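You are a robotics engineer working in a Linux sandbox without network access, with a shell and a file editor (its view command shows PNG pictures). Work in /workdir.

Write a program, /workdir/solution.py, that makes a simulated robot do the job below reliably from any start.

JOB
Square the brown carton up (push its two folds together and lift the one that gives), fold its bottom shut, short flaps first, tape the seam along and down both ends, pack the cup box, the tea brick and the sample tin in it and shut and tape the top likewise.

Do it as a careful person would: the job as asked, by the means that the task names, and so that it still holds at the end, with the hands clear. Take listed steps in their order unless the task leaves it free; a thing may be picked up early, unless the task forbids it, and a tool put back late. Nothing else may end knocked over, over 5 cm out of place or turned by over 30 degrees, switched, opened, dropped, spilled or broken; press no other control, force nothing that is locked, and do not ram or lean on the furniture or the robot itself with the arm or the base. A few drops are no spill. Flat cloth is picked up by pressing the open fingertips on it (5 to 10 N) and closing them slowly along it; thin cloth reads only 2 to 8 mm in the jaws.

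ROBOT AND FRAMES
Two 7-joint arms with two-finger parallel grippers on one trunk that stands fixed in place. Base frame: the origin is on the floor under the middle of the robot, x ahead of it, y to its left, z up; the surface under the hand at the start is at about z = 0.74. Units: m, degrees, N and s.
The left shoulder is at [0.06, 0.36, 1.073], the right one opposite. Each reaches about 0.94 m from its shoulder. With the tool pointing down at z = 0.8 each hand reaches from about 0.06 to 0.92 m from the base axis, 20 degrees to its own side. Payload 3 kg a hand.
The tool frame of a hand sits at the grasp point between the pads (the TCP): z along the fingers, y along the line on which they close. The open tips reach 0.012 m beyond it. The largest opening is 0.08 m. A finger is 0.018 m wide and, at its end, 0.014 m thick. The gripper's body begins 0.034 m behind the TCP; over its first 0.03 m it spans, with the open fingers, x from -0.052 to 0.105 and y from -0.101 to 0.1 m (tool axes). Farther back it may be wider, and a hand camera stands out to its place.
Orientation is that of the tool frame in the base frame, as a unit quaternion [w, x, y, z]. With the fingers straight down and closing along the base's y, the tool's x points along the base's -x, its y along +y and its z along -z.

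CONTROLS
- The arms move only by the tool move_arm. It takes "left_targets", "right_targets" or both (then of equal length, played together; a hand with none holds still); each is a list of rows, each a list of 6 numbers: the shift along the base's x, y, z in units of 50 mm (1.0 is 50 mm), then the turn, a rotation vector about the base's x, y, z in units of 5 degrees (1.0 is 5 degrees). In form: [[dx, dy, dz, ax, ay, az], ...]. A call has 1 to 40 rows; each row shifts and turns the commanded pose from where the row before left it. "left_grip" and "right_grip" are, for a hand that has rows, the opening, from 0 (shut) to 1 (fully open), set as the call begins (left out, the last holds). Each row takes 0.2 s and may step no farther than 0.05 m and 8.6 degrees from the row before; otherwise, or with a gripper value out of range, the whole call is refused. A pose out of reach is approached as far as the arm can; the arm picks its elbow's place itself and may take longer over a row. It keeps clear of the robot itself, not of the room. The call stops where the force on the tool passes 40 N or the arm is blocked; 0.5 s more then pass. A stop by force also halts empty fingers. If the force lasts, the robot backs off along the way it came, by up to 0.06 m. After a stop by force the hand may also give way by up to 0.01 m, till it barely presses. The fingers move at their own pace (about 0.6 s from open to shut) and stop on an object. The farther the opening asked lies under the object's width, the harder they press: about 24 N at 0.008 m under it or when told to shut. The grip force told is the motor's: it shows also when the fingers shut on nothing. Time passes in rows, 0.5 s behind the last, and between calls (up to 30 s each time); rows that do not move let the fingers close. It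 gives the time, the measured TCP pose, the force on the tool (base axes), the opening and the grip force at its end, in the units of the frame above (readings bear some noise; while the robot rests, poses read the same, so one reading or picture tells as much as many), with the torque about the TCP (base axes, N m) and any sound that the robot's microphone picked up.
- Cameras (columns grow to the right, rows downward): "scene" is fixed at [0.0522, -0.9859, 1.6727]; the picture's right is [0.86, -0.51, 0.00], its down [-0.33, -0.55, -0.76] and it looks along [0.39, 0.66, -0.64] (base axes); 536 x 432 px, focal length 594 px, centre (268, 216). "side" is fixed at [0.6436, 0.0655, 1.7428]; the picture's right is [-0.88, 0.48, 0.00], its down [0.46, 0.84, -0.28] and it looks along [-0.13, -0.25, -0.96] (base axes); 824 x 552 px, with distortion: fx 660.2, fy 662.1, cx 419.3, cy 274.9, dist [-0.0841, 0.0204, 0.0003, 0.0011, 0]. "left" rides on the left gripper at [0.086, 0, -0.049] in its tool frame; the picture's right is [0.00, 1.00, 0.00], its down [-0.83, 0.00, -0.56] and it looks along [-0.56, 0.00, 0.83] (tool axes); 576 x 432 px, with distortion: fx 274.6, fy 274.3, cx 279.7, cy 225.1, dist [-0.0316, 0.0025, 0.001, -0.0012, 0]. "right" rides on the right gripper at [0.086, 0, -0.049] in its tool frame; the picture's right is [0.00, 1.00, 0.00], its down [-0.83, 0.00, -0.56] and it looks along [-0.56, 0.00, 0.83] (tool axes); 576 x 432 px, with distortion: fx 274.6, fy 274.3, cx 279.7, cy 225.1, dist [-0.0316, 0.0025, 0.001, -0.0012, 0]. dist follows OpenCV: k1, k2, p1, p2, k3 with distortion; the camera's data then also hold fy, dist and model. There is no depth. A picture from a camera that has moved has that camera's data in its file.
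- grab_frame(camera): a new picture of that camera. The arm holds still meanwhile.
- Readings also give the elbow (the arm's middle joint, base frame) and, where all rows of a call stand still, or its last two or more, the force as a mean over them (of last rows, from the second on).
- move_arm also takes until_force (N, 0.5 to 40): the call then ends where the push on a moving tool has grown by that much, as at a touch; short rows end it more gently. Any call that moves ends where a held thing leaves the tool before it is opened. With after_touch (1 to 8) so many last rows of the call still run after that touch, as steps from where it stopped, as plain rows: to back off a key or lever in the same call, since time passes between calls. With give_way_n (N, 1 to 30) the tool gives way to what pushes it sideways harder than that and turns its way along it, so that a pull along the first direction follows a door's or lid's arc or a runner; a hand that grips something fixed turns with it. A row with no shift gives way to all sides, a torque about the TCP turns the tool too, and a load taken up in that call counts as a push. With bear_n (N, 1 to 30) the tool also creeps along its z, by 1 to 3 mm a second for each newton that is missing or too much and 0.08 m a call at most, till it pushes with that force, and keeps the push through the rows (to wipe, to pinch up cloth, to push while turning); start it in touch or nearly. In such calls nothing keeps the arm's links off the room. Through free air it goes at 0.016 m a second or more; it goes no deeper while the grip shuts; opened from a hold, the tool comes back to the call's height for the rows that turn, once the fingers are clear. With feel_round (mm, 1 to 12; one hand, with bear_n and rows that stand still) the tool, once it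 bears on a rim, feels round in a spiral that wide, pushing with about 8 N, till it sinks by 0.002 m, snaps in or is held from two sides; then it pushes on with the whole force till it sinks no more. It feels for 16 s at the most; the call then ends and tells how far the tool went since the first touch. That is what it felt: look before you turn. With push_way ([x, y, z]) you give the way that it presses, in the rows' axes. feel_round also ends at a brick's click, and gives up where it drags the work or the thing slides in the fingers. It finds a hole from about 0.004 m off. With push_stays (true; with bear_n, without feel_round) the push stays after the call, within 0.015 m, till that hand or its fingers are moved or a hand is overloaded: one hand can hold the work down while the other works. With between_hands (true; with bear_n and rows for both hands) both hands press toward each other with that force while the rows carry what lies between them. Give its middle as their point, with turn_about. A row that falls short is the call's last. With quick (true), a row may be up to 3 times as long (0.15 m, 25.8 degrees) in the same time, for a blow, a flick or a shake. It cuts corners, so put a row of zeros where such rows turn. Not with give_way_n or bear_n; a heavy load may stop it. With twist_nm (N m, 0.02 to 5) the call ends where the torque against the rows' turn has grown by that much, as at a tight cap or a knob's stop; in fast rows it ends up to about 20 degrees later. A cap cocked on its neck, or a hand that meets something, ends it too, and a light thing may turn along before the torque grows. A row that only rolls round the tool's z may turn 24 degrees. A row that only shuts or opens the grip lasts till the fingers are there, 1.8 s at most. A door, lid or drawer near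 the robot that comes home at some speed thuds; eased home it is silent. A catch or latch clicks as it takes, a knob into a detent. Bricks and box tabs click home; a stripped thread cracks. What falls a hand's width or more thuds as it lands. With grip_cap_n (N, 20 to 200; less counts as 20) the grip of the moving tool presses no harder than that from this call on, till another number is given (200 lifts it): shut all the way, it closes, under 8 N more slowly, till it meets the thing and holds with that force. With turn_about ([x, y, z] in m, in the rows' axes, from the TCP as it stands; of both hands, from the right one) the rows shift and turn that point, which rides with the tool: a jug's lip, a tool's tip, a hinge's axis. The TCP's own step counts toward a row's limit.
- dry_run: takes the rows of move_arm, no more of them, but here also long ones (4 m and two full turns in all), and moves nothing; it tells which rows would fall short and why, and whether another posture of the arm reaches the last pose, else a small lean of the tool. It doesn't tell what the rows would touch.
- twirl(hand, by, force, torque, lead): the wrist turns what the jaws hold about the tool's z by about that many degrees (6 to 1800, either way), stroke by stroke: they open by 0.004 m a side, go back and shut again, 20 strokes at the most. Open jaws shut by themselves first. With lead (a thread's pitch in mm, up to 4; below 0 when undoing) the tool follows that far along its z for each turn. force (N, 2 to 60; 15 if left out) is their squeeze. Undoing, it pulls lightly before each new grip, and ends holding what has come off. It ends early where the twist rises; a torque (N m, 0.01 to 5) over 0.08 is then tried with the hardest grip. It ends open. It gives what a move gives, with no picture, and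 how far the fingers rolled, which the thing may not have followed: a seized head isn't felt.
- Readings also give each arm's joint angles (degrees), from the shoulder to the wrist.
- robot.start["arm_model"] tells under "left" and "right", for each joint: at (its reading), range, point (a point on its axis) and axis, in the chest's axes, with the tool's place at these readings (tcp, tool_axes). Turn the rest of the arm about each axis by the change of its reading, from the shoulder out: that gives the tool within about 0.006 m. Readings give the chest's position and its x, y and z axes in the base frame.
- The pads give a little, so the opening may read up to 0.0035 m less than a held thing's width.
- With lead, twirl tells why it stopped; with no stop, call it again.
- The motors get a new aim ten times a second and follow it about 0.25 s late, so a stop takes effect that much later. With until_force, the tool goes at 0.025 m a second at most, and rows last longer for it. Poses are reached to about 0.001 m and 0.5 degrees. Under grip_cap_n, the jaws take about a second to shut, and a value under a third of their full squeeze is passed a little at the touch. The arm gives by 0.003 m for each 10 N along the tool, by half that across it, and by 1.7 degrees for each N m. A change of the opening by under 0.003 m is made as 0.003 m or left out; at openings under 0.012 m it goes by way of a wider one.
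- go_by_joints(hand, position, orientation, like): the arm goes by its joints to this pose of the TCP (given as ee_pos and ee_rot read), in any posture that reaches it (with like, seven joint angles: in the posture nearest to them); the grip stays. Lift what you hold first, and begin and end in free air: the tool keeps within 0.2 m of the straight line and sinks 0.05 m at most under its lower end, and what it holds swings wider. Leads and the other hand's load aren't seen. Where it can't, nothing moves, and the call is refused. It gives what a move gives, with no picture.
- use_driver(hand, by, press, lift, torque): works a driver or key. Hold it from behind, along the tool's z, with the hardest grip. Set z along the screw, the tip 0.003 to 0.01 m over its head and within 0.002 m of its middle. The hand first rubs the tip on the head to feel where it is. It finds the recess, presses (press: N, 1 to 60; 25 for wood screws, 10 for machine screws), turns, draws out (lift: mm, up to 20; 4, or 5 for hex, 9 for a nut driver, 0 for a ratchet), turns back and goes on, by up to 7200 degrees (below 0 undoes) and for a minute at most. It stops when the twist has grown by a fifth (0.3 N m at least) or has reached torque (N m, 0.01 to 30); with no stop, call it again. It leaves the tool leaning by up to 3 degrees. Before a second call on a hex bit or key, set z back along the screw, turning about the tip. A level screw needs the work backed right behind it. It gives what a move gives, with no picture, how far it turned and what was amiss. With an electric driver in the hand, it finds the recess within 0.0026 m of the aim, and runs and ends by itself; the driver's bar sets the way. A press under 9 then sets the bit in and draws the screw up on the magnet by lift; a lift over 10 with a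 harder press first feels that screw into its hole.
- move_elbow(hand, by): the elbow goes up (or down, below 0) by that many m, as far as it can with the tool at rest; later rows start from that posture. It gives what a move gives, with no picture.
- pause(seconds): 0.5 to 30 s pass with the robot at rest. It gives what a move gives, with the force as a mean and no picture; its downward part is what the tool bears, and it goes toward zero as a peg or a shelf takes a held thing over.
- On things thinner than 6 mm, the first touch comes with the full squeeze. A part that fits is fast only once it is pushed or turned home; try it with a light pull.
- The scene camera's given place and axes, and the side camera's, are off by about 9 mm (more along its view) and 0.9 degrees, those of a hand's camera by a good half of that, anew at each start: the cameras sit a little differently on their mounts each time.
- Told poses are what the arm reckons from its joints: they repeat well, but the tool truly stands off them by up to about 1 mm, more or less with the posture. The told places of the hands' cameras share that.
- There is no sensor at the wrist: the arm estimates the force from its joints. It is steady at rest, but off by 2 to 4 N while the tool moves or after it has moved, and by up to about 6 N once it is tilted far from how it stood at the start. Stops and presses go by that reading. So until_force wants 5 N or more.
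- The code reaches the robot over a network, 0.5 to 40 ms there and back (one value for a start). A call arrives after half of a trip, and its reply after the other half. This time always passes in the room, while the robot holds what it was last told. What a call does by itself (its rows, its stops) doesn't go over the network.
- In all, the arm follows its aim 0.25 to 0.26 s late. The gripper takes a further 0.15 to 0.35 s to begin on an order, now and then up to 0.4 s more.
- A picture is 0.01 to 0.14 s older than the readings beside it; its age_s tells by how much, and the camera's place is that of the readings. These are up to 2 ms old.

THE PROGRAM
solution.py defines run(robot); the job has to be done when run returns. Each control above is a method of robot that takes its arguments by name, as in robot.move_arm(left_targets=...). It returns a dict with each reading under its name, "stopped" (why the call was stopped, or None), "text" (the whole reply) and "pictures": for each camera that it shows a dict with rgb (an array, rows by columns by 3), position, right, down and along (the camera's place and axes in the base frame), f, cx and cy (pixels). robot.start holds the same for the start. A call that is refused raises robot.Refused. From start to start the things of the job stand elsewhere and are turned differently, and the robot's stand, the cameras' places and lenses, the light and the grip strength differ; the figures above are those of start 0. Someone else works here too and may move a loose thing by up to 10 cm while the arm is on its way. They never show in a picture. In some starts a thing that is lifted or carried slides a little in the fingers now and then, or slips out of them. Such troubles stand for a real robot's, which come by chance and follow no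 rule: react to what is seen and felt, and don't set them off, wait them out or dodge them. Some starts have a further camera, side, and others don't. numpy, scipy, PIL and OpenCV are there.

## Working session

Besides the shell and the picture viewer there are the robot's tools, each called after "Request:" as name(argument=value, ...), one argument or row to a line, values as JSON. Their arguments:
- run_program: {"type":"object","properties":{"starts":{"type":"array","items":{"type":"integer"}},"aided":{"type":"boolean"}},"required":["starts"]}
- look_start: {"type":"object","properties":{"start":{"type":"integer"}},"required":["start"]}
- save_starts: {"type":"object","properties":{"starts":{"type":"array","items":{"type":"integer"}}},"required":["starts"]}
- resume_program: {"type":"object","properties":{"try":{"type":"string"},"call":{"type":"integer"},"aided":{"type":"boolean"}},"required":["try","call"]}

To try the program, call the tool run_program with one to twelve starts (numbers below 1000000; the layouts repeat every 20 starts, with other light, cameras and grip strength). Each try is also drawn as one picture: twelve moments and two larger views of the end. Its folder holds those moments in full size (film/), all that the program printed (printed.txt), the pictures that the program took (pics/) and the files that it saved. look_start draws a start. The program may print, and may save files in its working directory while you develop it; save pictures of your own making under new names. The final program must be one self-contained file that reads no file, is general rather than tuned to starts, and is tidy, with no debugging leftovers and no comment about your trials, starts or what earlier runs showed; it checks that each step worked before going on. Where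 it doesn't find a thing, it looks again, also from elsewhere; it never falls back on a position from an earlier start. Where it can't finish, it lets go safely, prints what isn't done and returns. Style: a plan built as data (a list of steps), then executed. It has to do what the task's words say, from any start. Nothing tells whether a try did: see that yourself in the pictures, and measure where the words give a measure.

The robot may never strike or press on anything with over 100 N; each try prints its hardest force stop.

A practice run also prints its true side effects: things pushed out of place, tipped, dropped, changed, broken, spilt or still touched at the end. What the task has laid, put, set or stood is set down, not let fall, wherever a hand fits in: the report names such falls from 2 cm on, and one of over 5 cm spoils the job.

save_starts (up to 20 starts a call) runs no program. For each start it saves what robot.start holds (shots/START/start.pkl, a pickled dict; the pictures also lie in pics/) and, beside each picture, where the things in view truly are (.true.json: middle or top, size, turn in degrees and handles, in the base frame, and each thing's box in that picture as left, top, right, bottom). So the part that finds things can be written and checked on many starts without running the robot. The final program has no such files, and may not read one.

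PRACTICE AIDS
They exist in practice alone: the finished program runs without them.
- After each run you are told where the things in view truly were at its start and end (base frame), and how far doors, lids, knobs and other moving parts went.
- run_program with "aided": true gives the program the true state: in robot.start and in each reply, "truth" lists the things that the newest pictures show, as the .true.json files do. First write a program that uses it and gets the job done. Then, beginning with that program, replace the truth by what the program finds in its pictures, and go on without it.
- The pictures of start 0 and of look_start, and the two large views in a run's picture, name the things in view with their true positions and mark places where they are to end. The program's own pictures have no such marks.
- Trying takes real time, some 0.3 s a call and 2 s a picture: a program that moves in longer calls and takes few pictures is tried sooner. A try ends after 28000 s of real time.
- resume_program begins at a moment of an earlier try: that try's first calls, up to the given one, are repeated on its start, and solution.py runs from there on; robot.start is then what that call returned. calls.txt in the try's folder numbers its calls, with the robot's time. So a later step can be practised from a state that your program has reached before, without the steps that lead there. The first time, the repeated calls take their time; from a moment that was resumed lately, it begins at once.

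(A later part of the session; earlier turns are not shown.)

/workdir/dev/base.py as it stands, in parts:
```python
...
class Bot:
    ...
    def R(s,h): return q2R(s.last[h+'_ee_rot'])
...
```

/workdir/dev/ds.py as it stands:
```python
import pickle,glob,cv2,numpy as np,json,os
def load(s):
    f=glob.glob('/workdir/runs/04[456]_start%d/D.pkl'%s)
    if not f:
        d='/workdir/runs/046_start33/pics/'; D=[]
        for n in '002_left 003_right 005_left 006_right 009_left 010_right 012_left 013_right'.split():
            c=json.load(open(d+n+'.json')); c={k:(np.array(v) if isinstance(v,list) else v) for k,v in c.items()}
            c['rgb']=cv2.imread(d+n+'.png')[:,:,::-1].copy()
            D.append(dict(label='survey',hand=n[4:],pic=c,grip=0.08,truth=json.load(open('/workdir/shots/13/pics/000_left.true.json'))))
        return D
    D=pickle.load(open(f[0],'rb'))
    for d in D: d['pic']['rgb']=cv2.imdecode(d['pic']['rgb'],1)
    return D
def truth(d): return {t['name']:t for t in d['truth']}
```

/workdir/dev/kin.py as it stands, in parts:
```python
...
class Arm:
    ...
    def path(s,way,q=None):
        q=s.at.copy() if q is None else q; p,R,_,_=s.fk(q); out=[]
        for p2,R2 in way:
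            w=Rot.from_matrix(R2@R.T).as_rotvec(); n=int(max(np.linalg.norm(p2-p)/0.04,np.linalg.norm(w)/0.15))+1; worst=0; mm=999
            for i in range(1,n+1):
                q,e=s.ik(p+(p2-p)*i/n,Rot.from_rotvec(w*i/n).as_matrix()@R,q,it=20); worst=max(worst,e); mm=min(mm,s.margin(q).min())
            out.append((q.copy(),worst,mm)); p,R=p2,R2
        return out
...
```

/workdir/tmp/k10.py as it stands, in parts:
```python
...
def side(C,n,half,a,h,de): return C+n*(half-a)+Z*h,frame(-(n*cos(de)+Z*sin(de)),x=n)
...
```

View /workdir/tmp/t.png

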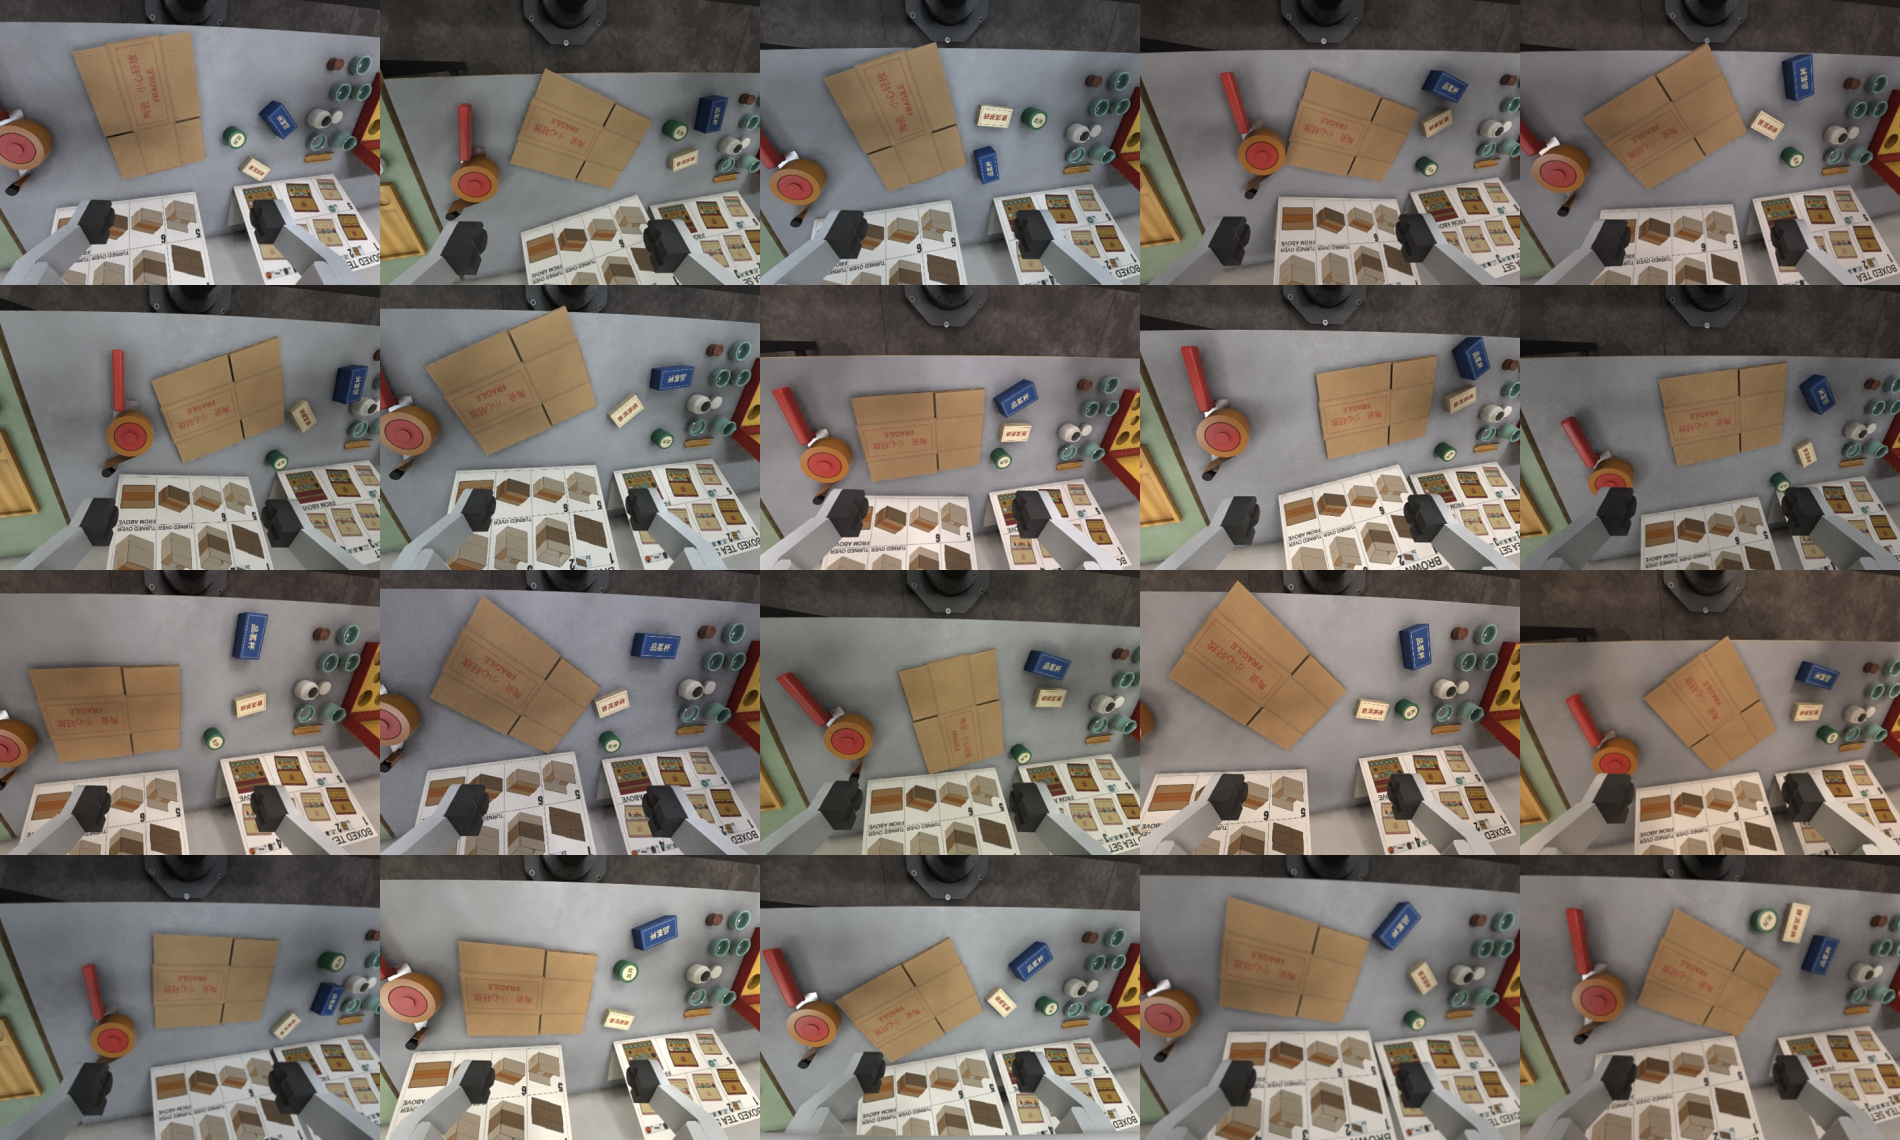

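```bash
cd /workdir; cat > src/a_geom.py <<'E'
"""Erects, packs and tapes a carton with two arms.

The job is a list of steps (PLAN, at the end of the file). Each step looks at what it is about to
touch, acts, and looks again to see that it worked. Lengths are in m, angles in degrees, forces in N.
"""
import itertools
from dataclasses import dataclass, field, replace

import cv2
import numpy as np
from scipy import ndimage, optimize
from scipy.spatial.transform import Rotation

# ------------------------------------------------------------------------------------ geometry

X, Y, Z = np.eye(3)
HANDS = ('left', 'right')
SIDE = {'left': 1, 'right': -1}
TABLE = 0.74


def vec(*values):
    return np.array(values, float)


def sin(degrees):
    return np.sin(np.radians(degrees))


def cos(degrees):
    return np.cos(np.radians(degrees))


def unit(v):
    return np.asarray(v, float) / np.linalg.norm(v)


def heading(yaw):
    return vec(cos(yaw), sin(yaw), 0)


def yaw_of(v):
    return float(np.degrees(np.arctan2(v[1], v[0])))


def wrap(angle, period=360):
    return (angle + period / 2) % period - period / 2


def turn(axis, degrees):
    return Rotation.from_rotvec(unit(axis) * np.radians(degrees)).as_matrix()


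def at_height(p, z):
    return vec(p[0], p[1], z)


def tool(fingers, camera):
    """Orientation of a hand whose fingers point along `fingers`, with its camera toward `camera`."""
    z = unit(fingers)
    x = unit(camera - z * (camera @ z))
    return np.column_stack([x, np.cross(z, x), z])


def leaning(outward, lean):
    """Orientation of a hand that leans from the vertical toward `outward`, camera on that side."""
    return tool(-(outward * sin(lean) + Z * cos(lean)), outward)


class Failed(Exception):
    """A step could not be done."""


E
cat > src/c_view.py <<'E'
# ------------------------------------------------------------------------------------- cameras

CAMERA_PLACE = vec(0.086, 0, -0.049)
CAMERA_AXES = np.column_stack([Y, unit([-0.826, 0, -0.5636]), unit([-0.5636, 0, 0.826])])


def aim_camera(eye, target, down):
    """Hand pose that puts its camera at `eye`, looking at `target`, with `down` toward the fingers."""
    along = unit(target - eye)
    down = unit(down - along * (down @ along))
    rot = np.column_stack([np.cross(down, along), down, along]) @ CAMERA_AXES.T
    return eye - rot @ CAMERA_PLACE, rot


class View:
    """An undistorted picture of a hand camera, and the place it was taken from."""

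    def __init__(self, picture, opening):
        self.lens = np.array([[picture['f'], 0, picture['cx']],
                              [0, picture.get('fy', picture['f']), picture['cy']], [0, 0, 1]])
        raw = np.ascontiguousarray(picture['rgb'])
        self.rgb = cv2.undistort(raw, self.lens, np.array(picture.get('dist', np.zeros(5)), float))
        self.told_eye = np.array(picture['position'], float)
        self.told_axes = Rotation.from_matrix(
            np.column_stack([picture['right'], picture['down'], picture['along']])).as_matrix()
        self.opening = opening
        self.correct(np.zeros(6))

    def correct(self, error):
        """Applies the camera's mounting error: a shift and a rotation vector in its own axes."""
        self.eye = self.told_eye + self.told_axes @ error[:3]
        self.axes = self.told_axes @ Rotation.from_rotvec(error[3:]).as_matrix()
        return self

    def project(self, points):
        p = (np.asarray(points) - self.eye) @ self.axes @ self.lens.T
        return p[..., :2] / np.maximum(p[..., 2:], 1e-3)

    def rays(self, pixels):
        pixels = np.asarray(pixels, float)
        return np.insert(pixels, 2, 1, axis=-1) @ np.linalg.inv(self.lens).T @ self.axes.T

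    def on_plane(self, pixels, z):
        rays = self.rays(pixels)
        return self.eye + rays * (z - self.eye[2]) / np.minimum(rays[..., 2:], -1e-3)


def mounting_error(views):
    """The camera's error on its mount, from features that must lie on each other's epipolar lines."""
    sift = cv2.SIFT_create(contrastThreshold=0.02, enable_precise_upscale=True)
    features = [sift.detectAndCompute(cv2.cvtColor(v.rgb, cv2.COLOR_RGB2GRAY), None) for v in views]
    pairs = []
    for (a, (keys_a, desc_a)), (b, (keys_b, desc_b)) in itertools.combinations(zip(views, features), 2):
        good = [m for m, n in cv2.BFMatcher().knnMatch(desc_a, desc_b, k=2) if m.distance < 0.8 * n.distance]
        pix_a = np.array([keys_a[m.queryIdx].pt for m in good]).reshape(-1, 2)
        pix_b = np.array([keys_b[m.trainIdx].pt for m in good]).reshape(-1, 2)
        moved = np.linalg.norm(pix_a - pix_b, axis=1) > 4
        pairs.append((a, b, pix_a[moved], pix_b[moved]))
    spread = vec(0.004, 0.004, 0.004, 0.008, 0.008, 0.008)

    def misses(scaled):
        for view in views:
            view.correct(scaled * spread)
        out = []
        for a, b, pix_a, pix_b in pairs:
            base, ray_a, ray_b = b.eye - a.eye, a.rays(pix_a), b.rays(pix_b)
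            line_a, line_b = np.cross(ray_b, base) @ a.axes, np.cross(base, ray_a) @ b.axes
            norm = np.sqrt((line_a[:, :2] ** 2 + line_b[:, :2] ** 2).sum(1))
            out.append((np.cross(base, ray_a) * ray_b).sum(1) / norm * a.lens[0, 0])
        return np.concatenate(out)

    scaled = np.zeros(6)
    for gate in (12, 4, 1.5):
        keep = np.abs(misses(scaled)) < gate
        scaled = optimize.least_squares(lambda s: np.r_[misses(s)[keep], 0.3 * s], scaled,
                                        loss='cauchy', f_scale=gate / 4).x
    r=misses(scaled)[keep]; mounting_error.info=(len(keep),keep.sum(),r.std())
    return scaled * spread


E
cat > tmp/c1.py <<'E'
import sys,time; sys.path.insert(0,'dev')
exec(open('src/a_geom.py').read()+open('src/c_view.py').read())
from ds import *
np.set_printoptions(precision=1,suppress=True,linewidth=200)
E={}
for s in range(20,40):
    D=load(s); out=''
    for h in HANDS:
        t=time.time(); V=[View(d['pic'],d['grip']) for d in D if d['hand']==h and d['label']=='survey']
        e=mounting_error(V); i=mounting_error.info; t=time.time()-t
        V=[View(d['pic'],d['grip']) for d in D if d['hand']==h]
        e2=mounting_error(V); E[s,h]=e
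        f=lambda e: np.r_[e[:3]*1000,np.degrees(e[3:])*10]
        out+=f' | {f(e)} d{f(e2-e)} {i[1]} {i[2]:.2f}'
    print(s,out)
print(t); pickle.dump(E,open('tmp/cal.pkl','wb'))
E
python3 tmp/c1.py
```

```text
20  | [-0.9 -1.5  9.9  1.6  3.8 -8. ] d[ 0.1  0.5 -0.4  0.1 -0.2  0.7] 660 0.39 | [ 2.2  4.  -4.  -0.2  0.4 -0.9] d[-0.3 -1.6  1.  -1.6  0.2  0.1] 491 0.43
21  | [ 3.   0.6 -5.2 -8.   2.   1.6] d[ 0.1 -2.1  0.3 -1.1  0.3 -0.1] 480 0.38 | [ 1.3  0.5  9.5  5.  -0.1  5.4] d[-0.6 -1.6  0.4 -0.2  0.4 -1.4] 281 0.41
22  | [-0.6 -1.8 -4.6 -1.3  3.7 -3.6] d[ 1.7  1.1  1.7  0.7 -2.2  2.9] 807 0.43 | [ 5.5  5.2 -2.1  0.1 -5.6 13.5] d[-2.1 -5.5  3.9 -4.   1.3 -2.3] 491 0.57
23  | [ 4.   1.  -1.   5.8  4.6  2.1] d[-0.1 -0.7  0.6 -0.4  0.2 -1.6] 816 0.37 | [3.1 0.  0.3 2.  0.5 9.4] d[-2.  -1.2  1.  -1.2  1.9 -2.8] 300 0.50
24  | [-3.8 -1.9 -0.7 -4.7 -1.6 -8.9] d[-0.1  1.  -0.8  0.6 -0.   1.8] 876 0.39 | [ 2.7 -5.4 -2.5 -3.6 -0.3  1.1] d[-0.1  0.6 -1.8  0.   0.2 -2.5] 524 0.49
25  | [ 1.9 -7.   6.3  0.7  6.1 -8.6] d[ 1.  -0.2  0.3 -0.5 -1.1  2.2] 964 0.45 | [ -0.2   1.9 -16.2   4.7  -5.9   2.6] d[-2.4 -1.7 16.2  2.9  2.  -5.9] 335 0.61
26  | [ 0.7 -2.3  8.8 -1.9 -5.6 -2.1] d[-2.   2.3 -2.6  1.3  1.9 -0.1] 892 0.54 | [ 4.5  1.1 -3.9  3.5  0.9  3.3] d[-1.6 -0.4 -3.5 -1.3  1.3 -3.2] 499 0.51
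27  | [-4.7  0.2  6.8  1.8 -0.7 -0.7] d[ 0.3 -0.1 -0.5 -0.8 -0.4  3.7] 686 0.40 | [ 2.4  3.3  1.4 -2.1  2.4 -4.9] d[-0.3 -0.8 -0.3 -1.1  0.2 -0.9] 508 0.45
28  | [ 1.3  1.1 16.6  2.1  3.  -3.8] d[ 0.4  0.1 -2.7 -0.6 -0.3  1.3] 735 0.39 | [-3.8 -1.   3.  -5.4  3.9  4.4] d[-0.2  0.5 -0.9  0.2  0.3 -1. ] 355 0.45
29  | [-0.3 -0.9 -1.1 -3.1  3.2 -7.3] d[ 1.5 -0.4 -0.2 -0.5 -1.5  2.4] 729 0.33 | [-2.2  6.1  1.8  2.3  1.4  0.7] d[ 0.   0.6 -1.7  0.2  0.1 -1.4] 367 0.47
30  | [ 1.6 -3.7 -6.  -1.6  1.  -0.8] d[-0.3  0.4 -2.7 -0.1  0.4  1. ] 606 0.40 | [ 2.5 -3.8 -1.5  0.9 -0.5  1.1] d[-0.  -0.7  0.6 -0.6 -0.  -0.3] 523 0.45
31  | [  1.   -0.5 -23.8  -0.6  -0.4   0.7] d[-3.2  0.6 10.5 -0.   1.8 -1.5] 710 0.75 | [ 1.9 -1.8  5.8 -2.1 -4.   3. ] d[-0.4 -0.  -0.9  0.2  0.1 -2.2] 568 0.58
32  | [2.9 2.2 1.1 3.6 3.  0.9] d[ 0.3  0.1  0.4 -0.1 -0.4  1.1] 854 0.38 | [ 5.1  1.   0.8 -0.6 -1.1 -3.6] d[-0.9 -0.3  0.7 -0.2  0.9 -1.5] 430 0.49
33  | [-0.2 -0.5 -3.9 -1.9 -3.8  3.2] d[0. 0. 0. 0. 0. 0.] 738 0.36 | [ 4.2  4.6 -4.3  2.5  3.6 -0.1] d[0. 0. 0. 0. 0. 0.] 467 0.47
34  | [-1.2 -2.9  0.1 -2.4 -1.6 -2. ] d[-0.1  0.7  0.4 -0.2 -0.2  3.2] 669 0.42 | [-2.5  3.6  5.5  0.4  7.   3.2] d[-0.7  0.8 -1.   0.1  0.8 -2.3] 468 0.43
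35  | [-0.5 -0.7  9.3  5.9  5.9 -5.9] d[ 1.5  1.3  1.3  0.7 -2.1  2.7] 699 0.37 | [-1.9  6.2  6.7  4.4  1.   3.3] d[-1.5 -0.5 -0.5 -0.3  1.5 -3.2] 386 0.43
36  | [ 2.  -0.5 -1.7 -5.3  3.8 -6.1] d[-0.3  1.9 -1.   1.  -0.1  1.5] 758 0.46 | [ 3.4 -0.9 -6.9  0.4 -0.7  4.1] d[ 0.5  2.6 -3.5  1.4 -0.2 -2.8] 451 0.45
37  | [-5.4  0.8  4.2  2.  -0.8 -0.7] d[ 0.9  0.6 -0.6 -0.2 -1.1  3.9] 853 0.39 | [ -1.4   5.2 -14.6   1.7  -1.6   2.8] d[-0.6 -1.1  0.3 -0.4  0.5 -1.9] 515 0.43
38  | [ 0.5  4.5  4.5 -0.1 -1.  -0.1] d[ 0.2  0.1 -0.2 -0.1 -0.2  1.1] 917 0.38 | [-0.   0.8 -0.2  2.3 -1.2 -4. ] d[-0.5 -0.  -1.1 -0.7  0.6 -1.8] 513 0.46
39  | [ 0.1 -2.1  7.1 -2.3  0.6 -2.4] d[-1.   2.4 -2.5  1.1  0.8  1.5] 849 0.40 | [-1.1  5.1 -7.   4.2  5.7  0.8] d[-0.1 -0.6 -0.1 -0.9  0.2 -0.6] 520 0.51
0.4009091854095459
```

```bash
cd /workdir; cat > tmp/c2.py <<'E'
import sys,time; sys.path.insert(0,'dev')
exec(open('src/a_geom.py').read()+open('src/c_view.py').read())
from ds import *
ims=[]
for s in range(20,32):
    D=load(s)
    h=HANDS[s%2]
    V=[View(d['pic'],d['grip']) for d in D if d['hand']==h and d['label']=='survey']
    m=np.max([v.rgb for v in V],0)
    ims.append(m[250:,30:530,::-1])
cv2.imwrite('tmp/t.png',np.vstack([np.hstack(ims[i:i+3]) for i in range(0,12,3)]))
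E
python3 tmp/c2.py
```

```text
(no output)
```

View /workdir/tmp/t.png

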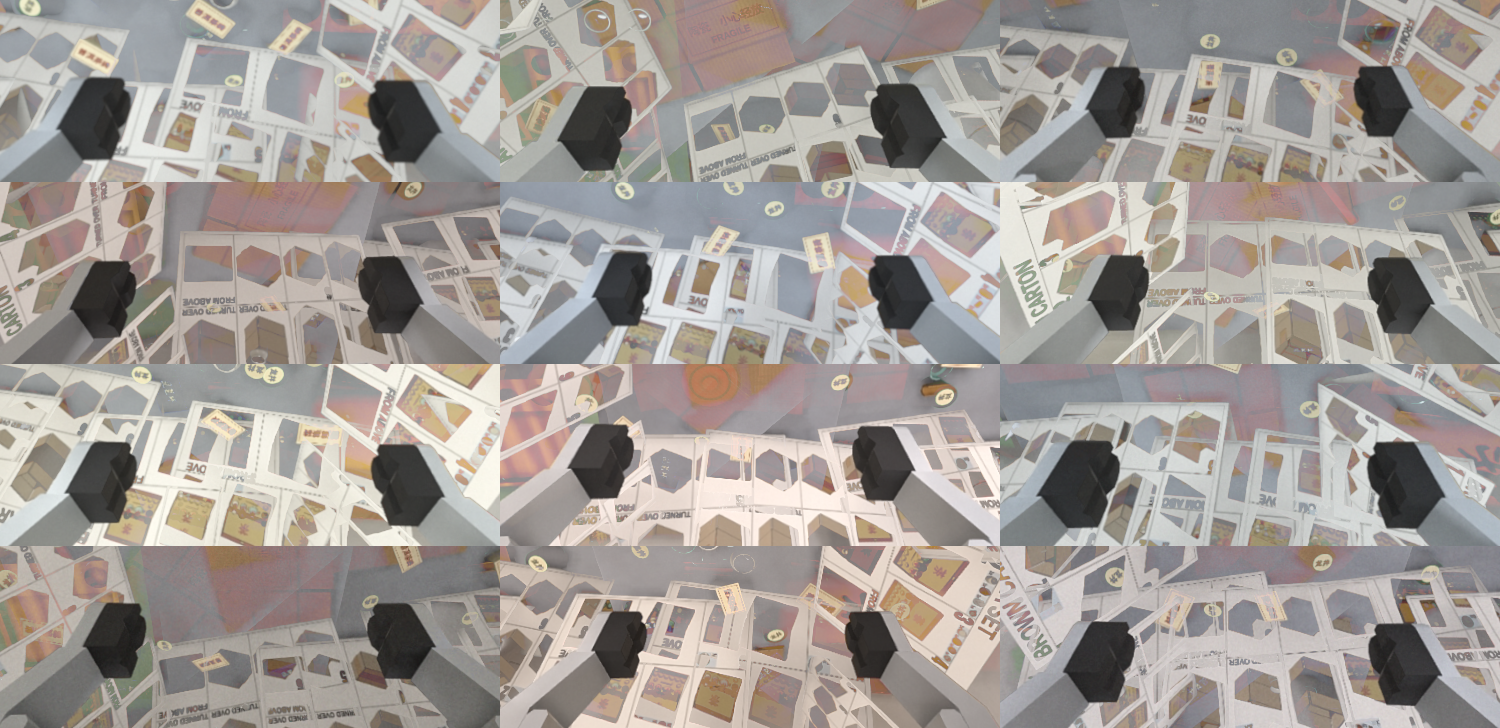

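```bash
cd /workdir; python3 - <<'E'
s=open('src/c_view.py').read()
i=s.index('def mounting_error')
s=s[:i]+'''def fingertip_pixels(views):
    """Centres of the two black fingertips, which alone stay dark in all of the views."""
    grey = np.max([cv2.cvtColor(v.rgb, cv2.COLOR_RGB2GRAY) for v in views], axis=0)
    centres = []
    for col, row in views[0].project(views[0].from_hand(FINGERTIPS)).astype(int):
        top, left = max(row - 70, 0), max(col - 70, 0)
        window = grey[top:row + 70, left:col + 70]
        dark = window < 0.55 * np.percentile(window, 6) + 0.45 * np.percentile(window, 45)
        labels, count = ndimage.label(ndimage.binary_opening(dark, iterations=4))
        sizes = ndimage.sum_labels(dark, labels, range(1, count + 1))
        centres.append(vec(*ndimage.center_of_mass(labels == 1 + np.argmax(sizes))[::-1]) + (left, top))
    return np.array(centres)


def mounting_error(views):
    """The camera's error on its mount, from the fingertips and from features seen in several views."""
    sift = cv2.SIFT_create(contrastThreshold=0.02, enable_precise_upscale=True)
    features = [sift.detectAndCompute(cv2.cvtColor(v.rgb, cv2.COLOR_RGB2GRAY), None) for v in views]
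    pairs = []
    for (a, (keys_a, desc_a)), (b, (keys_b, desc_b)) in itertools.combinations(zip(views, features), 2):
        good = [m for m, n in cv2.BFMatcher().knnMatch(desc_a, desc_b, k=2) if m.distance < 0.8 * n.distance]
        pix_a = np.array([keys_a[m.queryIdx].pt for m in good]).reshape(-1, 2)
        pix_b = np.array([keys_b[m.trainIdx].pt for m in good]).reshape(-1, 2)
        moved = np.linalg.norm(pix_a - pix_b, axis=1) > 4
        pairs.append((a, b, pix_a[moved], pix_b[moved]))
    tips = fingertip_pixels(views)
    spread = vec(0.004, 0.004, 0.004, 0.008, 0.008, 0.008)

    def epipolar_misses():
        out = []
        for a, b, pix_a, pix_b in pairs:
            base, ray_a, ray_b = b.eye - a.eye, a.rays(pix_a), b.rays(pix_b)
            line_a, line_b = np.cross(ray_b, base) @ a.axes, np.cross(base, ray_a) @ b.axes
            norm = np.sqrt((line_a[:, :2] ** 2 + line_b[:, :2] ** 2).sum(1))
            out.append((np.cross(base, ray_a) * ray_b).sum(1) / norm * a.lens[0, 0])
        return np.concatenate(out)

    def residuals(scaled, keep, gate):
        for view in views:
            view.correct(scaled * spread)
        misses = epipolar_misses()[keep]
        softened = misses / np.sqrt(1 + (3 * misses / gate) ** 2)
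        tip_misses = views[0].project(views[0].from_hand(FINGERTIPS)) - tips
        return np.r_[softened, TW * tip_misses.ravel(), 0.5 * scaled]

    scaled = np.zeros(6)
    for gate in (15, 5, 2):
        keep = np.abs(epipolar_misses()) < gate
        scaled = optimize.least_squares(residuals, scaled, args=(keep, gate)).x
    r=residuals(scaled,keep,gate); mounting_error.info=(keep.sum(),r[:-10].std(),(views[0].project(views[0].from_hand(FINGERTIPS)) - tips).ravel())
    return scaled * spread


'''
s=s.replace('''    def project(self''','''    def from_hand(self, points):
        """Base coordinates of points given in the frame of the hand that carries the camera."""
        return self.told_eye + (points - CAMERA_PLACE) @ CAMERA_AXES @ self.told_axes.T

    def project(self''')
s=s.replace('''def aim_camera''','''def aim_camera''').replace("0, 0.826])])\n","0, 0.826])])\nFINGERTIPS = np.array([[0.0, -0.046, 0.002], [0.0, 0.046, 0.002]])\nTW=0\n")
open('src/c_view.py','w').write(s)
E
cat > tmp/c1.py <<'E'
import sys,time; sys.path.insert(0,'dev')
exec(open('src/a_geom.py').read()+open('src/c_view.py').read())
from ds import *
np.set_printoptions(precision=1,suppress=True,linewidth=200)
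E={}; P=[]
for s in range(20,40):
    D=load(s); out=''
    for h in HANDS:
        V=[View(d['pic'],d['grip']) for d in D if d['hand']==h and d['label']=='survey']
        tips=fingertip_pixels(V)
        V=[View(d['pic'],d['grip']) for d in D if d['hand']==h]
        e=mounting_error(V); v=V[0].correct(e); P.append((v,tips,h))
def res(p):
    return np.array([(v.project(v.from_hand(p.reshape(2,3)))-t).ravel() for v,t,h in P])
r=optimize.least_squares(lambda p:res(np.r_[p[0],-p[1]+p[3],p[2],p[0],p[1]+p[3],p[2]]).ravel(),[0,0.046,0.002,0],loss='soft_l1'); p=r.x
print(p*1000); R=r.fun.reshape(-1,4); print(np.median(R[::2],0),np.median(R[1::2],0)); print(1.5*np.median(np.abs(R),0))
d=load(20)[0]; print(d['R'].T@(d['pic']['position']-d['pos'])*1000, (d['R'].T@d['pic']['along'])*1000)
E
python3 tmp/c1.py
```

```text
[-7.3 49.3  6.   0.4]
[-0.2  1.8 -0.   2.3] [-0.1 -0.9  0.3 -2. ]
[3.7 6.1 2.6 6.1]
[ 86.9   0.9 -49.9] [-563.3    1.4  826.2]
```

```bash
cd /workdir; cat > tmp/c3.py <<'E'
import sys; sys.path.insert(0,'dev')
from ds import *
np.set_printoptions(precision=1,suppress=True,linewidth=200)
for s in (20,21,25):
    for d in load(s)[:12]:
        p=d['pic']; print(s,d['hand'][0],d['R'].T@(p['position']-d['pos'])*1000,(d['R'].T@p['along'])*1000,(d['R'].T@p['right'])*1000,p['age_s'])
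E
python3 tmp/c3.py
```

```text
20 l [ 86.9   0.9 -49.9] [-563.3    1.4  826.2] [   1.1 1000.    -0.9] 0.036
20 r [ 86.2  -0.  -49.2] [-562.5    0.   826.8] [  -0.5 1000.    -0.4] 0.029
20 l [ 86.4   0.5 -50.3] [-561.1    0.1  827.8] [   0.7 1000.     0.3] 0.046
20 r [ 86.   -0.9 -48.6] [-562.7    1.2  826.7] [  -0.5 1000.    -1.7] 0.029
20 l [ 87.   -0.2 -50.2] [-562.4   -1.4  826.9] [  -0.9 1000.     1.1] 0.052
20 r [ 86.3   0.1 -49.1] [-562.1   -0.   827. ] [  -2.  1000.    -1.3] 0.045
20 l [ 86.7  -0.8 -49.7] [-562.3   -0.   827. ] [  -1.2 1000.    -0.8] 0.053
20 r [ 86.5   0.2 -48.1] [-562.7    0.2  826.7] [  -0.7 1000.    -0.8] 0.046
20 l [ 86.   -0.9 -50.2] [-561.4   -1.4  827.7] [  -1.9 1000.     0.4] 0.026
20 l [ 86.3  -0.9 -50.1] [-562.3   -0.8  826.9] [  -1.9 1000.    -0.4] 0.029
20 l [ 86.4  -0.6 -49.9] [-561.    -0.7  827.8] [  -1.3 1000.1   -0.1] 0.024
20 l [ 86.1  -0.8 -50. ] [-561.9   -0.5  827.1] [  -1.1 1000.    -0.2] 0.028
21 l [ 86.3  -1.  -50.1] [-560.6    0.7  828. ] [  -0.5 1000.    -1.3] 0.047
21 r [ 86.3   0.2 -49. ] [-559.3    4.   829. ] [   1.7 1000.    -3.7] 0.042
21 l [ 86.1  -0.9 -49.6] [-562.     0.6  827.1] [   0.2 1000.    -0.5] 0.019
21 r [ 86.    0.2 -48.4] [-560.8    0.8  827.9] [  1.5 999.9   0.1] 0.047
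21 l [ 85.3   0.2 -50.4] [-561.8   -1.4  827.4] [  0.1 999.9   1.6] 0.015
21 r [ 85.5   0.1 -49.2] [-562.9    1.7  826.5] [   0.2 1000.    -2. ] 0.043
21 l [ 85.8   0.9 -50.2] [-562.9   -1.   826.6] [  -1.1 1000.     0.5] 0.038
21 r [ 85.8  -0.4 -48.9] [-563.2   -0.2  826.4] [  -0. 1000.    0.] 0.023
21 l [ 85.8  -0.8 -50.2] [-561.6    0.9  827.4] [   1.4 1000.1   -0.2] 0.032
21 l [ 85.8  -1.  -50. ] [-562.     0.2  827.2] [  0.3 999.9   0. ] 0.043
21 l [ 85.2   0.3 -49.9] [-559.9   -1.3  828.6] [   0.1 1000.     1.6] 0.025
21 l [ 85.1  -0.1 -49.8] [-560.2   -1.3  828.5] [  -0.3 1000.     1.5] 0.037
25 l [ 85.7   0.6 -50.3] [-563.2   -0.   826.3] [   0.6 1000.     0.5] 0.122
25 r [ 86.2  -1.1 -49. ] [-561.9    1.2  827.2] [   0.4 1000.    -1.2] 0.128
25 l [ 85.6   0.3 -50.4] [-562.6   -1.   826.7] [   0.8 1000.1    1.8] 0.105
25 r [ 86.5  -0.3 -49.1] [-563.1   -1.   826.4] [  -1.9 1000.1   -0. ] 0.102
25 l [ 86.7   0.4 -49.9] [-563.5    3.2  826.2] [   2.  1000.    -2.6] 0.106
25 r [ 86.5   1.  -49.4] [-561.5   -1.1  827.5] [   0.9 1000.1    1.9] 0.103
25 l [ 86.8   0.1 -50.3] [-560.4   -0.1  828.2] [  -0.5 1000.1   -0.3] 0.135
25 r [ 85.9   1.  -48.5] [-561.2    0.7  827.7] [  -0.2 1000.    -1. ] 0.108
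25 l [ 85.1   0.8 -50.4] [-562.7   -2.1  826.7] [  -1.5 1000.     1.7] 0.109
25 l [ 85.1   0.5 -50.3] [-562.9   -2.5  826.5] [  -0.7 1000.     2.7] 0.112
25 l [ 84.6   0.  -50.1] [-563.2   -0.9  826.3] [   1.1 1000.     1.8] 0.117
25 l [ 84.8  -0.1 -50. ] [-563.1   -0.3  826.5] [  -0.8 1000.     0. ] 0.12
```

```bash
cd /workdir; cat > tmp/c1.py <<'E'
import sys,time; sys.path.insert(0,'dev')
exec(open('src/a_geom.py').read()+open('src/c_view.py').read())
from ds import *
np.set_printoptions(precision=1,suppress=True,linewidth=200)
for s in (20,21,25,28,31,37):
    D=load(s); out=''
    for h in HANDS:
        for mode in (0,1):
            V=[View(d['pic'],d['grip']) for d in D if d['hand']==h]
            if mode:
                for v,d in zip(V,[d for d in D if d['hand']==h]): v.told_eye=d['pos']+d['R']@CAMERA_PLACE; v.told_axes=d['R']@CAMERA_AXES; v.correct(np.zeros(6))
            e=mounting_error(V); i=mounting_error.info
            print(s,h[0],mode,np.r_[e[:3]*1000,np.degrees(e[3:])*10],i[0],'%.3f'%i[1],i[2])
E
python3 tmp/c1.py
```

```text
20 l 0 [-0.8 -0.9  9.3  1.7  3.6 -7.3] 1130 0.304 [-3.6  2.8  2.7  3. ]
20 l 1 [-1.7  1.1  6.9  3.4  4.6 -8. ] 1135 0.347 [ 3.2 -6.9  0.7 -6.7]
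20 r 0 [ 1.8  2.3 -2.9 -1.9  0.6 -0.7] 830 0.310 [-7.1  5.   4.   5.4]
20 r 1 [ 1.5  2.  -3.7 -0.9  1.2 -0.3] 830 0.309 [-5.4  5.6  3.7  5.7]
21 l 0 [ 3.1 -1.5 -4.8 -9.2  2.4  1.5] 1316 0.307 [-3.9  3.3  2.5  3.1]
21 l 1 [ 2.7  0.3 -6.5 -7.7  2.6  3.8] 1308 0.309 [-0.3 -2.4  1.9 -3.7]
21 r 0 [ 0.6 -0.9  9.4  4.8  0.4  3.8] 576 0.307 [-4.8 -2.4 -0.1 -1.9]
21 r 1 [-0.1 -1.5 10.3  6.3  1.   4.7] 575 0.310 [-4.5  2.7  4.3  2.5]
25 l 0 [ 2.6 -7.1  6.4  0.3  5.4 -6.9] 1572 0.357 [ 0.3  3.4 -2.7  6.7]
25 l 1 [ 2.7 -8.1  8.   1.3  5.8 -7.6] 1570 0.372 [-4.  10.1 -0.8 13.7]
25 r 0 [-1.7 -0.7  2.1  7.2 -5.  -3.3] 700 0.430 [-6.7  2.   3.   2.4]
25 r 1 [-1.7 -0.7  0.9  8.4 -4.6 -4.4] 710 0.429 [-5.3  0.5  0.8  1.3]
28 l 0 [ 1.7  1.3 13.8  1.6  2.6 -2.5] 1333 0.316 [-4.9  3.2  3.4  2.8]
28 l 1 [ 1.7  2.3 13.   2.1  2.8 -0.6] 1337 0.312 [-2.7 -1.   2.3 -2.5]
28 r 0 [-3.9 -0.3  1.9 -5.2  4.2  3.2] 594 0.325 [-3.7 -1.8 -0.3 -2. ]
28 r 1 [-4.4 -1.9  4.3 -5.8  4.2  4.1] 590 0.334 [-5.4  6.6  5.6  5.9]
31 l 0 [ -2.7  -2.7 -11.2  -0.6   2.7  -3.5] 1436 0.429 [ 1.  -2.4 -6.5 -0.4]
31 l 1 [ -2.   -1.1 -13.2  -0.3   1.5   0.1] 1441 0.388 [ 2.8 -8.  -9.3 -7.4]
31 r 0 [ 1.6 -1.6  4.7 -1.7 -3.9  0.8] 962 0.379 [-1.1 -0.9 -7.5 -2.8]
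31 r 1 [-0.2  0.4  1.7 -0.8 -1.9 -3.6] 981 0.355 [  7.1 -12.   -9.  -12.3]
37 l 0 [-4.4  1.4  3.6  1.8 -1.9  3.2] 1654 0.320 [-5.7  3.6  1.3  3.9]
37 l 1 [-4.2  3.4  0.9  3.1 -2.8  3.8] 1654 0.314 [-1.9 -5.7 -3.5 -5.5]
37 r 0 [ -2.1   3.9 -13.9   1.3  -1.1   0.9] 1017 0.312 [-1.5 -2.2  0.4 -2.5]
37 r 1 [ -1.9   2.9 -11.2   1.6  -1.5   0.9] 1013 0.312 [-4.9  3.2  3.5  3. ]
```

```bash
cd /workdir; sed -i 's/FINGERTIPS = .*/FINGERTIPS = np.array([[-0.0073, -0.0493, 0.006], [-0.0073, 0.0493, 0.006]])/; s/^TW=0/TW=3/' src/c_view.py; cat > tmp/c1.py <<'E'
import sys,time; sys.path.insert(0,'dev')
exec(open('src/a_geom.py').read()+open('src/c_view.py').read())
from ds import *
np.set_printoptions(precision=2,suppress=True,linewidth=200)
res={}
for s in range(20,32):
    D=load(s)
    for h in HANDS:
        for w in (0,0.5,1):
            dd=[d for d in D if d['hand']==h]
            V=[View(d['pic'],d['grip']) for d in dd]
            for v,d in zip(V,dd):
                v.told_eye=(1-w)*v.told_eye+w*(d['pos']+d['R']@CAMERA_PLACE); v.told_axes=Rotation.from_matrix((1-w)*v.told_axes+w*d['R']@CAMERA_AXES).as_matrix(); v.correct(np.zeros(6))
            e=mounting_error(V); i=mounting_error.info
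            for v in V: v.correct(np.zeros(6))
            e2=mounting_error(V[:4])
            res.setdefault((h,w),[]).append(np.r_[i[1],(e2-e)[:3]*1000,np.degrees((e2-e)[3:])*10,i[2]])
for k,v in res.items(): print(k,np.sqrt((np.array(v)**2).mean(0)),np.mean(v,0)[-4:])
E
python3 tmp/c1.py
```

```text
('left', 0) [0.34 0.22 0.39 0.41 1.11 0.42 1.24 0.56 0.37 0.5  0.41] [-0.32 -0.17  0.13 -0.01]
('left', 0.5) [0.34 0.22 0.38 0.43 1.03 0.41 1.33 0.52 0.38 0.57 0.41] [-0.32 -0.15  0.16 -0.04]
('left', 1) [0.34 0.22 0.37 0.43 0.99 0.39 1.47 0.47 0.41 0.6  0.42] [-0.29 -0.14  0.21 -0.06]
('right', 0) [0.36 0.1  0.16 0.09 0.78 0.32 0.67 0.18 0.23 0.14 0.15] [-0.12 -0.06  0.05 -0.01]
('right', 0.5) [0.35 0.11 0.15 0.08 0.69 0.28 0.77 0.19 0.26 0.13 0.18] [-0.12 -0.07  0.03 -0.  ]
('right', 1) [0.36 0.12 0.16 0.07 0.74 0.26 0.97 0.18 0.28 0.11 0.2 ] [-0.09 -0.07  0.03  0.01]
```

```bash
cd /workdir; cat > tmp/c4.py <<'E'
import sys,time; sys.path.insert(0,'dev')
exec(open('src/a_geom.py').read()+open('src/c_view.py').read())
from ds import *
np.set_printoptions(precision=2,suppress=True,linewidth=200)
E={}; S={}
for s in range(20,40):
    if s==33: continue
    D=load(s); T={}
    for d in D[:8]: T.update(truth(d))
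    for h in HANDS:
        V=[View(d['pic'],d['grip']) for d in D if d['hand']==h and d['label']=='survey']
        E[s,h]=mounting_error(V)
        def samp(P,vs=V):
            out=[]
            for v in vs:
                uv=v.project(P).round().astype(int); ok=(uv[:,0]>10)&(uv[:,0]<566)&(uv[:,1]>10)&(uv[:,1]<300)
                if ok.mean()>0.5: out.append(np.median(np.log(v.rgb[uv[ok,1],uv[ok,0]]+8.),0))
            return out
        tab=[]
        for v in V:
            f=np.log(v.rgb+8.); P=v.on_plane(np.stack(np.meshgrid(np.arange(576),np.arange(432)),-1),TABLE)
            m=(P[...,0]>0.35)&(P[...,0]<0.62)&(np.abs(P[...,1]+0.1)<0.5)&(np.ptp(f,axis=2)<0.25); m[310:]=False
            tab.append(np.median(f[m],0))
        t0=np.median(tab,0); S.setdefault('tableabs',[]).append(t0); S.setdefault('table',[]).extend(np.array(tab)-t0)
        def pts(n,loc,z):
            t=T[n]; return np.array([at_height(vec(*t['centre'])+heading(t['yaw'])*a+heading(t['yaw']+90)*b,z) for a,b in loc])
        ring=lambda r,c=(0,0): [(c[0]+r*cos(a),c[1]+r*sin(a)) for a in range(0,360,15)]
        for k,P in dict(carton=pts('brown carton',ring(0.04,(-0.04,0)),0.752),cup=pts('cup box',ring(0.02),0.784),brick=pts('tea brick',ring(0.02),0.766),tinrim=pts('sample tin',ring(0.025),0.784),tintop=pts('sample tin',ring(0.016),0.784),
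            hub=pts('red tape gun',ring(0.025,(0.0355,0.01)),0.795),roll=pts('red tape gun',ring(0.047,(0.0355,0.01)),0.793),handle=pts('red tape gun',ring(0.005,(-0.1,-0.0165)),0.787),leaflet=pts('brown carton',ring(0.004),0.752)).items():
            S.setdefault(k,[]).extend([x-t0 for x in samp(P)])
for k,v in S.items():
    v=np.array(v); w=np.c_[v[:,0]-v[:,1],v[:,2]-v[:,1],v[:,1]]
    print(k.ljust(9),*[np.percentile(w[:,i],[1,10,50,90,99]) for i in range(3)])
pickle.dump(E,open('tmp/cal.pkl','wb'))
E
python3 tmp/c4.py
```

```text
Traceback (most recent call last):
  File "/workdir/tmp/c4.py", line 28, in <module>
    for k,P in dict(carton=pts('brown carton',ring(0.04,(-0.04,0)),0.752),cup=pts('cup box',ring(0.02),0.784),brick=pts('tea brick',ring(0.02),0.766),tinrim=pts('sample tin',ring(0.025),0.784),tintop=pts('sample tin',ring(0.016),0.784),
                           ~~~^^^^^^^^^^^^^^^^^^^^^^^^^^^^^^^^^^^^^^^^^^^
  File "/workdir/tmp/c4.py", line 26, in pts
    t=T[n]; return np.array([at_height(vec(*t['centre'])+heading(t['yaw'])*a+heading(t['yaw']+90)*b,z) for a,b in loc])
      ~^^^
KeyError: 'brown carton'
```

```bash
cd /workdir; cat >> dev/ds.py <<'E'
def first(s,D):
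    T={}
    for d in D[::-1]: T.update(truth(d))
    for f in glob.glob('/workdir/shots/%d/pics/*.true.json'%(s%20)):
        for t in json.load(open(f)): T.setdefault(t['name'],t)
    return T
E
python3 - <<'E'
import sys; sys.path.insert(0,'/workdir/dev')
from ds import *
for s in range(20,40):
    D=load(s); T={}
    for d in D[:8]: T.update(truth(d))
    print(s,[n for n in('brown carton','cup box','tea brick','sample tin','red tape gun') if n not in T],end=';')
E
sed -i 's/    for d in D\[:8\]: T.update(truth(d))/    T=first(s,D)/' tmp/c4.py; python3 tmp/c4.py
```

```text
20 ['brown carton'];21 [];22 [];23 [];24 [];25 [];26 [];27 [];28 [];29 [];30 [];31 [];32 [];Traceback (most recent call last):
  File "<stdin>", line 5, in <module>
  File "/workdir/dev/ds.py", line 14, in truth
    def truth(d): return {t['name']:t for t in d['truth']}
                          ~^^^^^^^^
TypeError: string indices must be integers, not 'str'
Traceback (most recent call last):
  File "/workdir/tmp/c4.py", line 9, in <module>
    T=first(s,D)
  File "/workdir/dev/ds.py", line 19, in first
    for t in json.load(open(f)): T.setdefault(t['name'],t)
                                              ~^^^^^^^^
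TypeError: string indices must be integers, not 'str'
```

```bash
cd /workdir; sed -i "s/json.load(open(f)): T/json.load(open(f))['things']: T/; s/000_left.true.json')))/000_left.true.json'))['things'])/" dev/ds.py; python3 tmp/c4.py
```

```text
tableabs  [-0.05 -0.04  0.01  0.05  0.08] [-0.07 -0.04 -0.01  0.04  0.06] [4.72 4.8  4.9  4.97 5.  ]
table     [-0.02 -0.01  0.    0.01  0.01] [-0.02 -0.01  0.    0.01  0.02] [-0.16 -0.08  0.    0.08  0.2 ]
carton    [0.19 0.19 0.2  0.22 0.24] [-0.33 -0.32 -0.31 -0.3  -0.28] [-0.23 -0.1  -0.01  0.08  0.12]
cup       [-0.35 -0.29 -0.24 -0.19 -0.12] [0.24 0.32 0.38 0.43 0.46] [-0.86 -0.67 -0.47 -0.31 -0.21]
brick     [0.01 0.06 0.08 0.1  0.11] [-0.22 -0.19 -0.18 -0.17 -0.15] [0.02 0.26 0.45 0.56 0.61]
tinrim    [-0.35 -0.33 -0.28 -0.19 -0.08] [-0.25 -0.24 -0.22 -0.17 -0.12] [-0.46 -0.32 -0.18 -0.07  0.14]
tintop    [-0.01  0.01  0.04  0.06  0.07] [-0.19 -0.18 -0.17 -0.16 -0.14] [0.11 0.32 0.46 0.55 0.61]
hub       [0.59 0.66 0.89 0.97 1.  ] [-0.11 -0.1  -0.07 -0.02  0.  ] [-0.91 -0.83 -0.67 -0.39 -0.22]
roll      [0.27 0.33 0.39 0.42 0.43] [-0.8  -0.77 -0.63 -0.39 -0.28] [-0.39 -0.32 -0.2  -0.08  0.06]
handle    [0.49 0.65 0.87 0.99 1.03] [-0.12 -0.11 -0.06 -0.01  0.01] [-0.94 -0.84 -0.65 -0.37 -0.08]
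leaflet   [0.19 0.2  0.21 0.22 0.24] [-0.33 -0.33 -0.31 -0.3  -0.29] [-0.24 -0.13 -0.03  0.05  0.1 ]
```

```bash
cd /workdir; python3 - <<'E'
s=open('src/c_view.py').read()
s=s.replace("TW=3\n","").replace("TW * tip","3 * tip")
s=s.replace("    r=residuals(scaled,keep,gate); mounting_error.info=(keep.sum(),r[:-10].std(),(views[0].project(views[0].from_hand(FINGERTIPS)) - tips).ravel())\n","")
s=s.replace('''        self.opening = opening
        self.correct(np.zeros(6))
''','''        self.correct(np.zeros(6))
        self.clear = np.full(raw.shape[:2], 1, np.uint8)
        self.opening = opening
        self.tint = self.light = None
''')
s=s.replace('''    def from_hand(''','''    def develop(self, error, grey):
        """Corrects the place, takes the colours relative to the table's grey and masks the fingers."""
        self.correct(error)
        level = np.log(cv2.GaussianBlur(self.rgb.astype(np.float32), (0, 0), 0.7) + 8) - grey.astype(np.float32)
        self.light = level[..., 1]
        self.tint = np.dstack([level[..., 0] - self.light, level[..., 2] - self.light])
        for side in (1, -1):
            finger = [(x, side * (self.opening / 2 + y), z) for x, y, z in FINGER_HULL]
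            self.hide(self.from_hand(np.array(finger)))
        return self

    def hide(self, points):
        cv2.fillConvexPoly(self.clear, cv2.convexHull(self.project(points).astype(np.int32)), 0)

    def colour(self, name):
        """How much each pixel is of one of the COLOURS, from 0 to 1."""
        first, last, tolerance, darkest, brightest = COLOURS[name]
        span = np.subtract(last, first).astype(np.float32)
        offset = self.tint - np.float32(first)
        along = np.clip(offset @ span / (span @ span + 1e-9), 0, 1)
        miss = np.linalg.norm(offset - along[..., None] * span, axis=2) / tolerance
        lit = np.minimum(self.light - darkest, brightest - self.light) / 0.1
        return np.clip(1.5 - miss, 0, 1) * np.clip(0.5 + lit, 0, 1)

    def sample(self, image, points):
        """Values of `image` at the points' pixels, and whether these are in view."""
        pixels = self.project(points).astype(np.float32).reshape(-1, points.shape[-2], 2)
        values = cv2.remap(image, pixels, None, cv2.INTER_LINEAR)
        seen = cv2.remap(self.clear, pixels, None, cv2.INTER_NEAREST)
        return values.reshape(points.shape[:-1]), seen.reshape(points.shape[:-1]) > 0

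    def from_hand(''')
s=s.replace('''

def aim_camera''','''FINGER_HULL = [(x, y, z) for x in (-0.013, 0.013)
               for y, z in ((-0.004, 0.015), (0.017, 0.015), (-0.004, -0.04), (0.04, -0.04))]

# A colour is a stretch in the plane of log(R/G) and log(B/G), the tolerance around it,
# and its range of log(G), all relative to the grey of the table.
COLOURS = {
    'table': ((0, 0), (0, 0), 0.07, -0.75, 0.33),
    'card': ((0.21, -0.31), (0.33, -0.50), 0.16, -2.0, 0.6),
    'tape': ((0.38, -0.66), (0.50, -0.85), 0.14, -1.5, 0.6),
    'red': ((0.65, -0.08), (1.1, -0.08), 0.25, -1.8, 0.4),
    'blue': ((-0.25, 0.35), (-0.65, 0.7), 0.2, -2.0, 0.3),
    'green': ((-0.35, -0.24), (-0.7, -0.3), 0.17, -2.0, 0.1),
    'cream': ((0.05, -0.18), (0.11, -0.21), 0.09, -0.5, 1.0),
}


def aim_camera''')
s=s.replace('''def fingertip_pixels''','''def table_grey(views):
    """The logarithm of the table's colour as one camera sees it."""
    levels = []
    for view in views:
        pixels = np.dstack(np.meshgrid(np.arange(0, view.rgb.shape[1], 4), np.arange(0, 300, 4)))
        level = np.log(view.rgb[pixels[..., 1], pixels[..., 0]] + 8.0)
        spot = view.on_plane(pixels, TABLE)
        middle = (np.abs(spot[..., 0] - 0.48) < 0.14) & (np.abs(spot[..., 1] + 0.1) < 0.5)
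        levels.append(level[middle & (np.ptp(level, axis=2) < 0.25)])
    return np.median(np.vstack(levels), axis=0)


def fingertip_pixels''')
open('src/c_view.py','w').write(s)
E
cat > dev/vis.py <<'E'
import sys,time,os; sys.path.insert(0,'/workdir/dev')
for _f in sorted(os.listdir('/workdir/src')):
    if _f.endswith('.py'): exec(compile(open('/workdir/src/'+_f).read(),_f,'exec'))
from ds import *
np.set_printoptions(precision=1,suppress=True,linewidth=200)
CAL=pickle.load(open('/workdir/tmp/cal2.pkl','rb')) if os.path.exists('/workdir/tmp/cal2.pkl') else {}
def views(s):
    D=load(s)
    for d in D: d['v']=View(d['pic'],d['grip'])
    for h in HANDS:
        if (s,h) not in CAL:
            V=[d['v'] for d in D if d['hand']==h and d['label']=='survey']
            CAL[s,h]=(mounting_error(V),table_grey(V)); pickle.dump(CAL,open('/workdir/tmp/cal2.pkl','wb'))
    for d in D: d['v'].develop(*CAL[s,d['hand']])
    return D
def grid(ims,n,f='/workdir/tmp/t.png'):
    ims=list(ims)
    while len(ims)%n: ims.append(ims[0]*0)
    cv2.imwrite(f,np.vstack([np.hstack(ims[i:i+n]) for i in range(0,len(ims),n)])[:,:,::-1])
def classes(v):
    col=dict(table=(128,128,128),card=(190,140,70),tape=(255,120,0),red=(255,0,0),blue=(0,0,255),green=(0,200,0),cream=(255,255,150))
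    im=sum(v.colour(k)[...,None]*np.array(c) for k,c in col.items())
    im[v.clear==0]=(60,0,60)
    return np.clip(im,0,255).astype(np.uint8)
E
cat > tmp/c5.py <<'E'
exec(open('dev/vis.py').read())
ims=[]
for s,k in((25,3),(31,4),(35,10),(28,15),(37,13),(22,17)):
    v=views(s)[k]['v']; ims+=[v.rgb,classes(v)]
grid([cv2.resize(i,None,fx=0.8,fy=0.8,interpolation=cv2.INTER_AREA) for i in ims],4)
E
python3 tmp/c5.py
```

```text
(no output)
```

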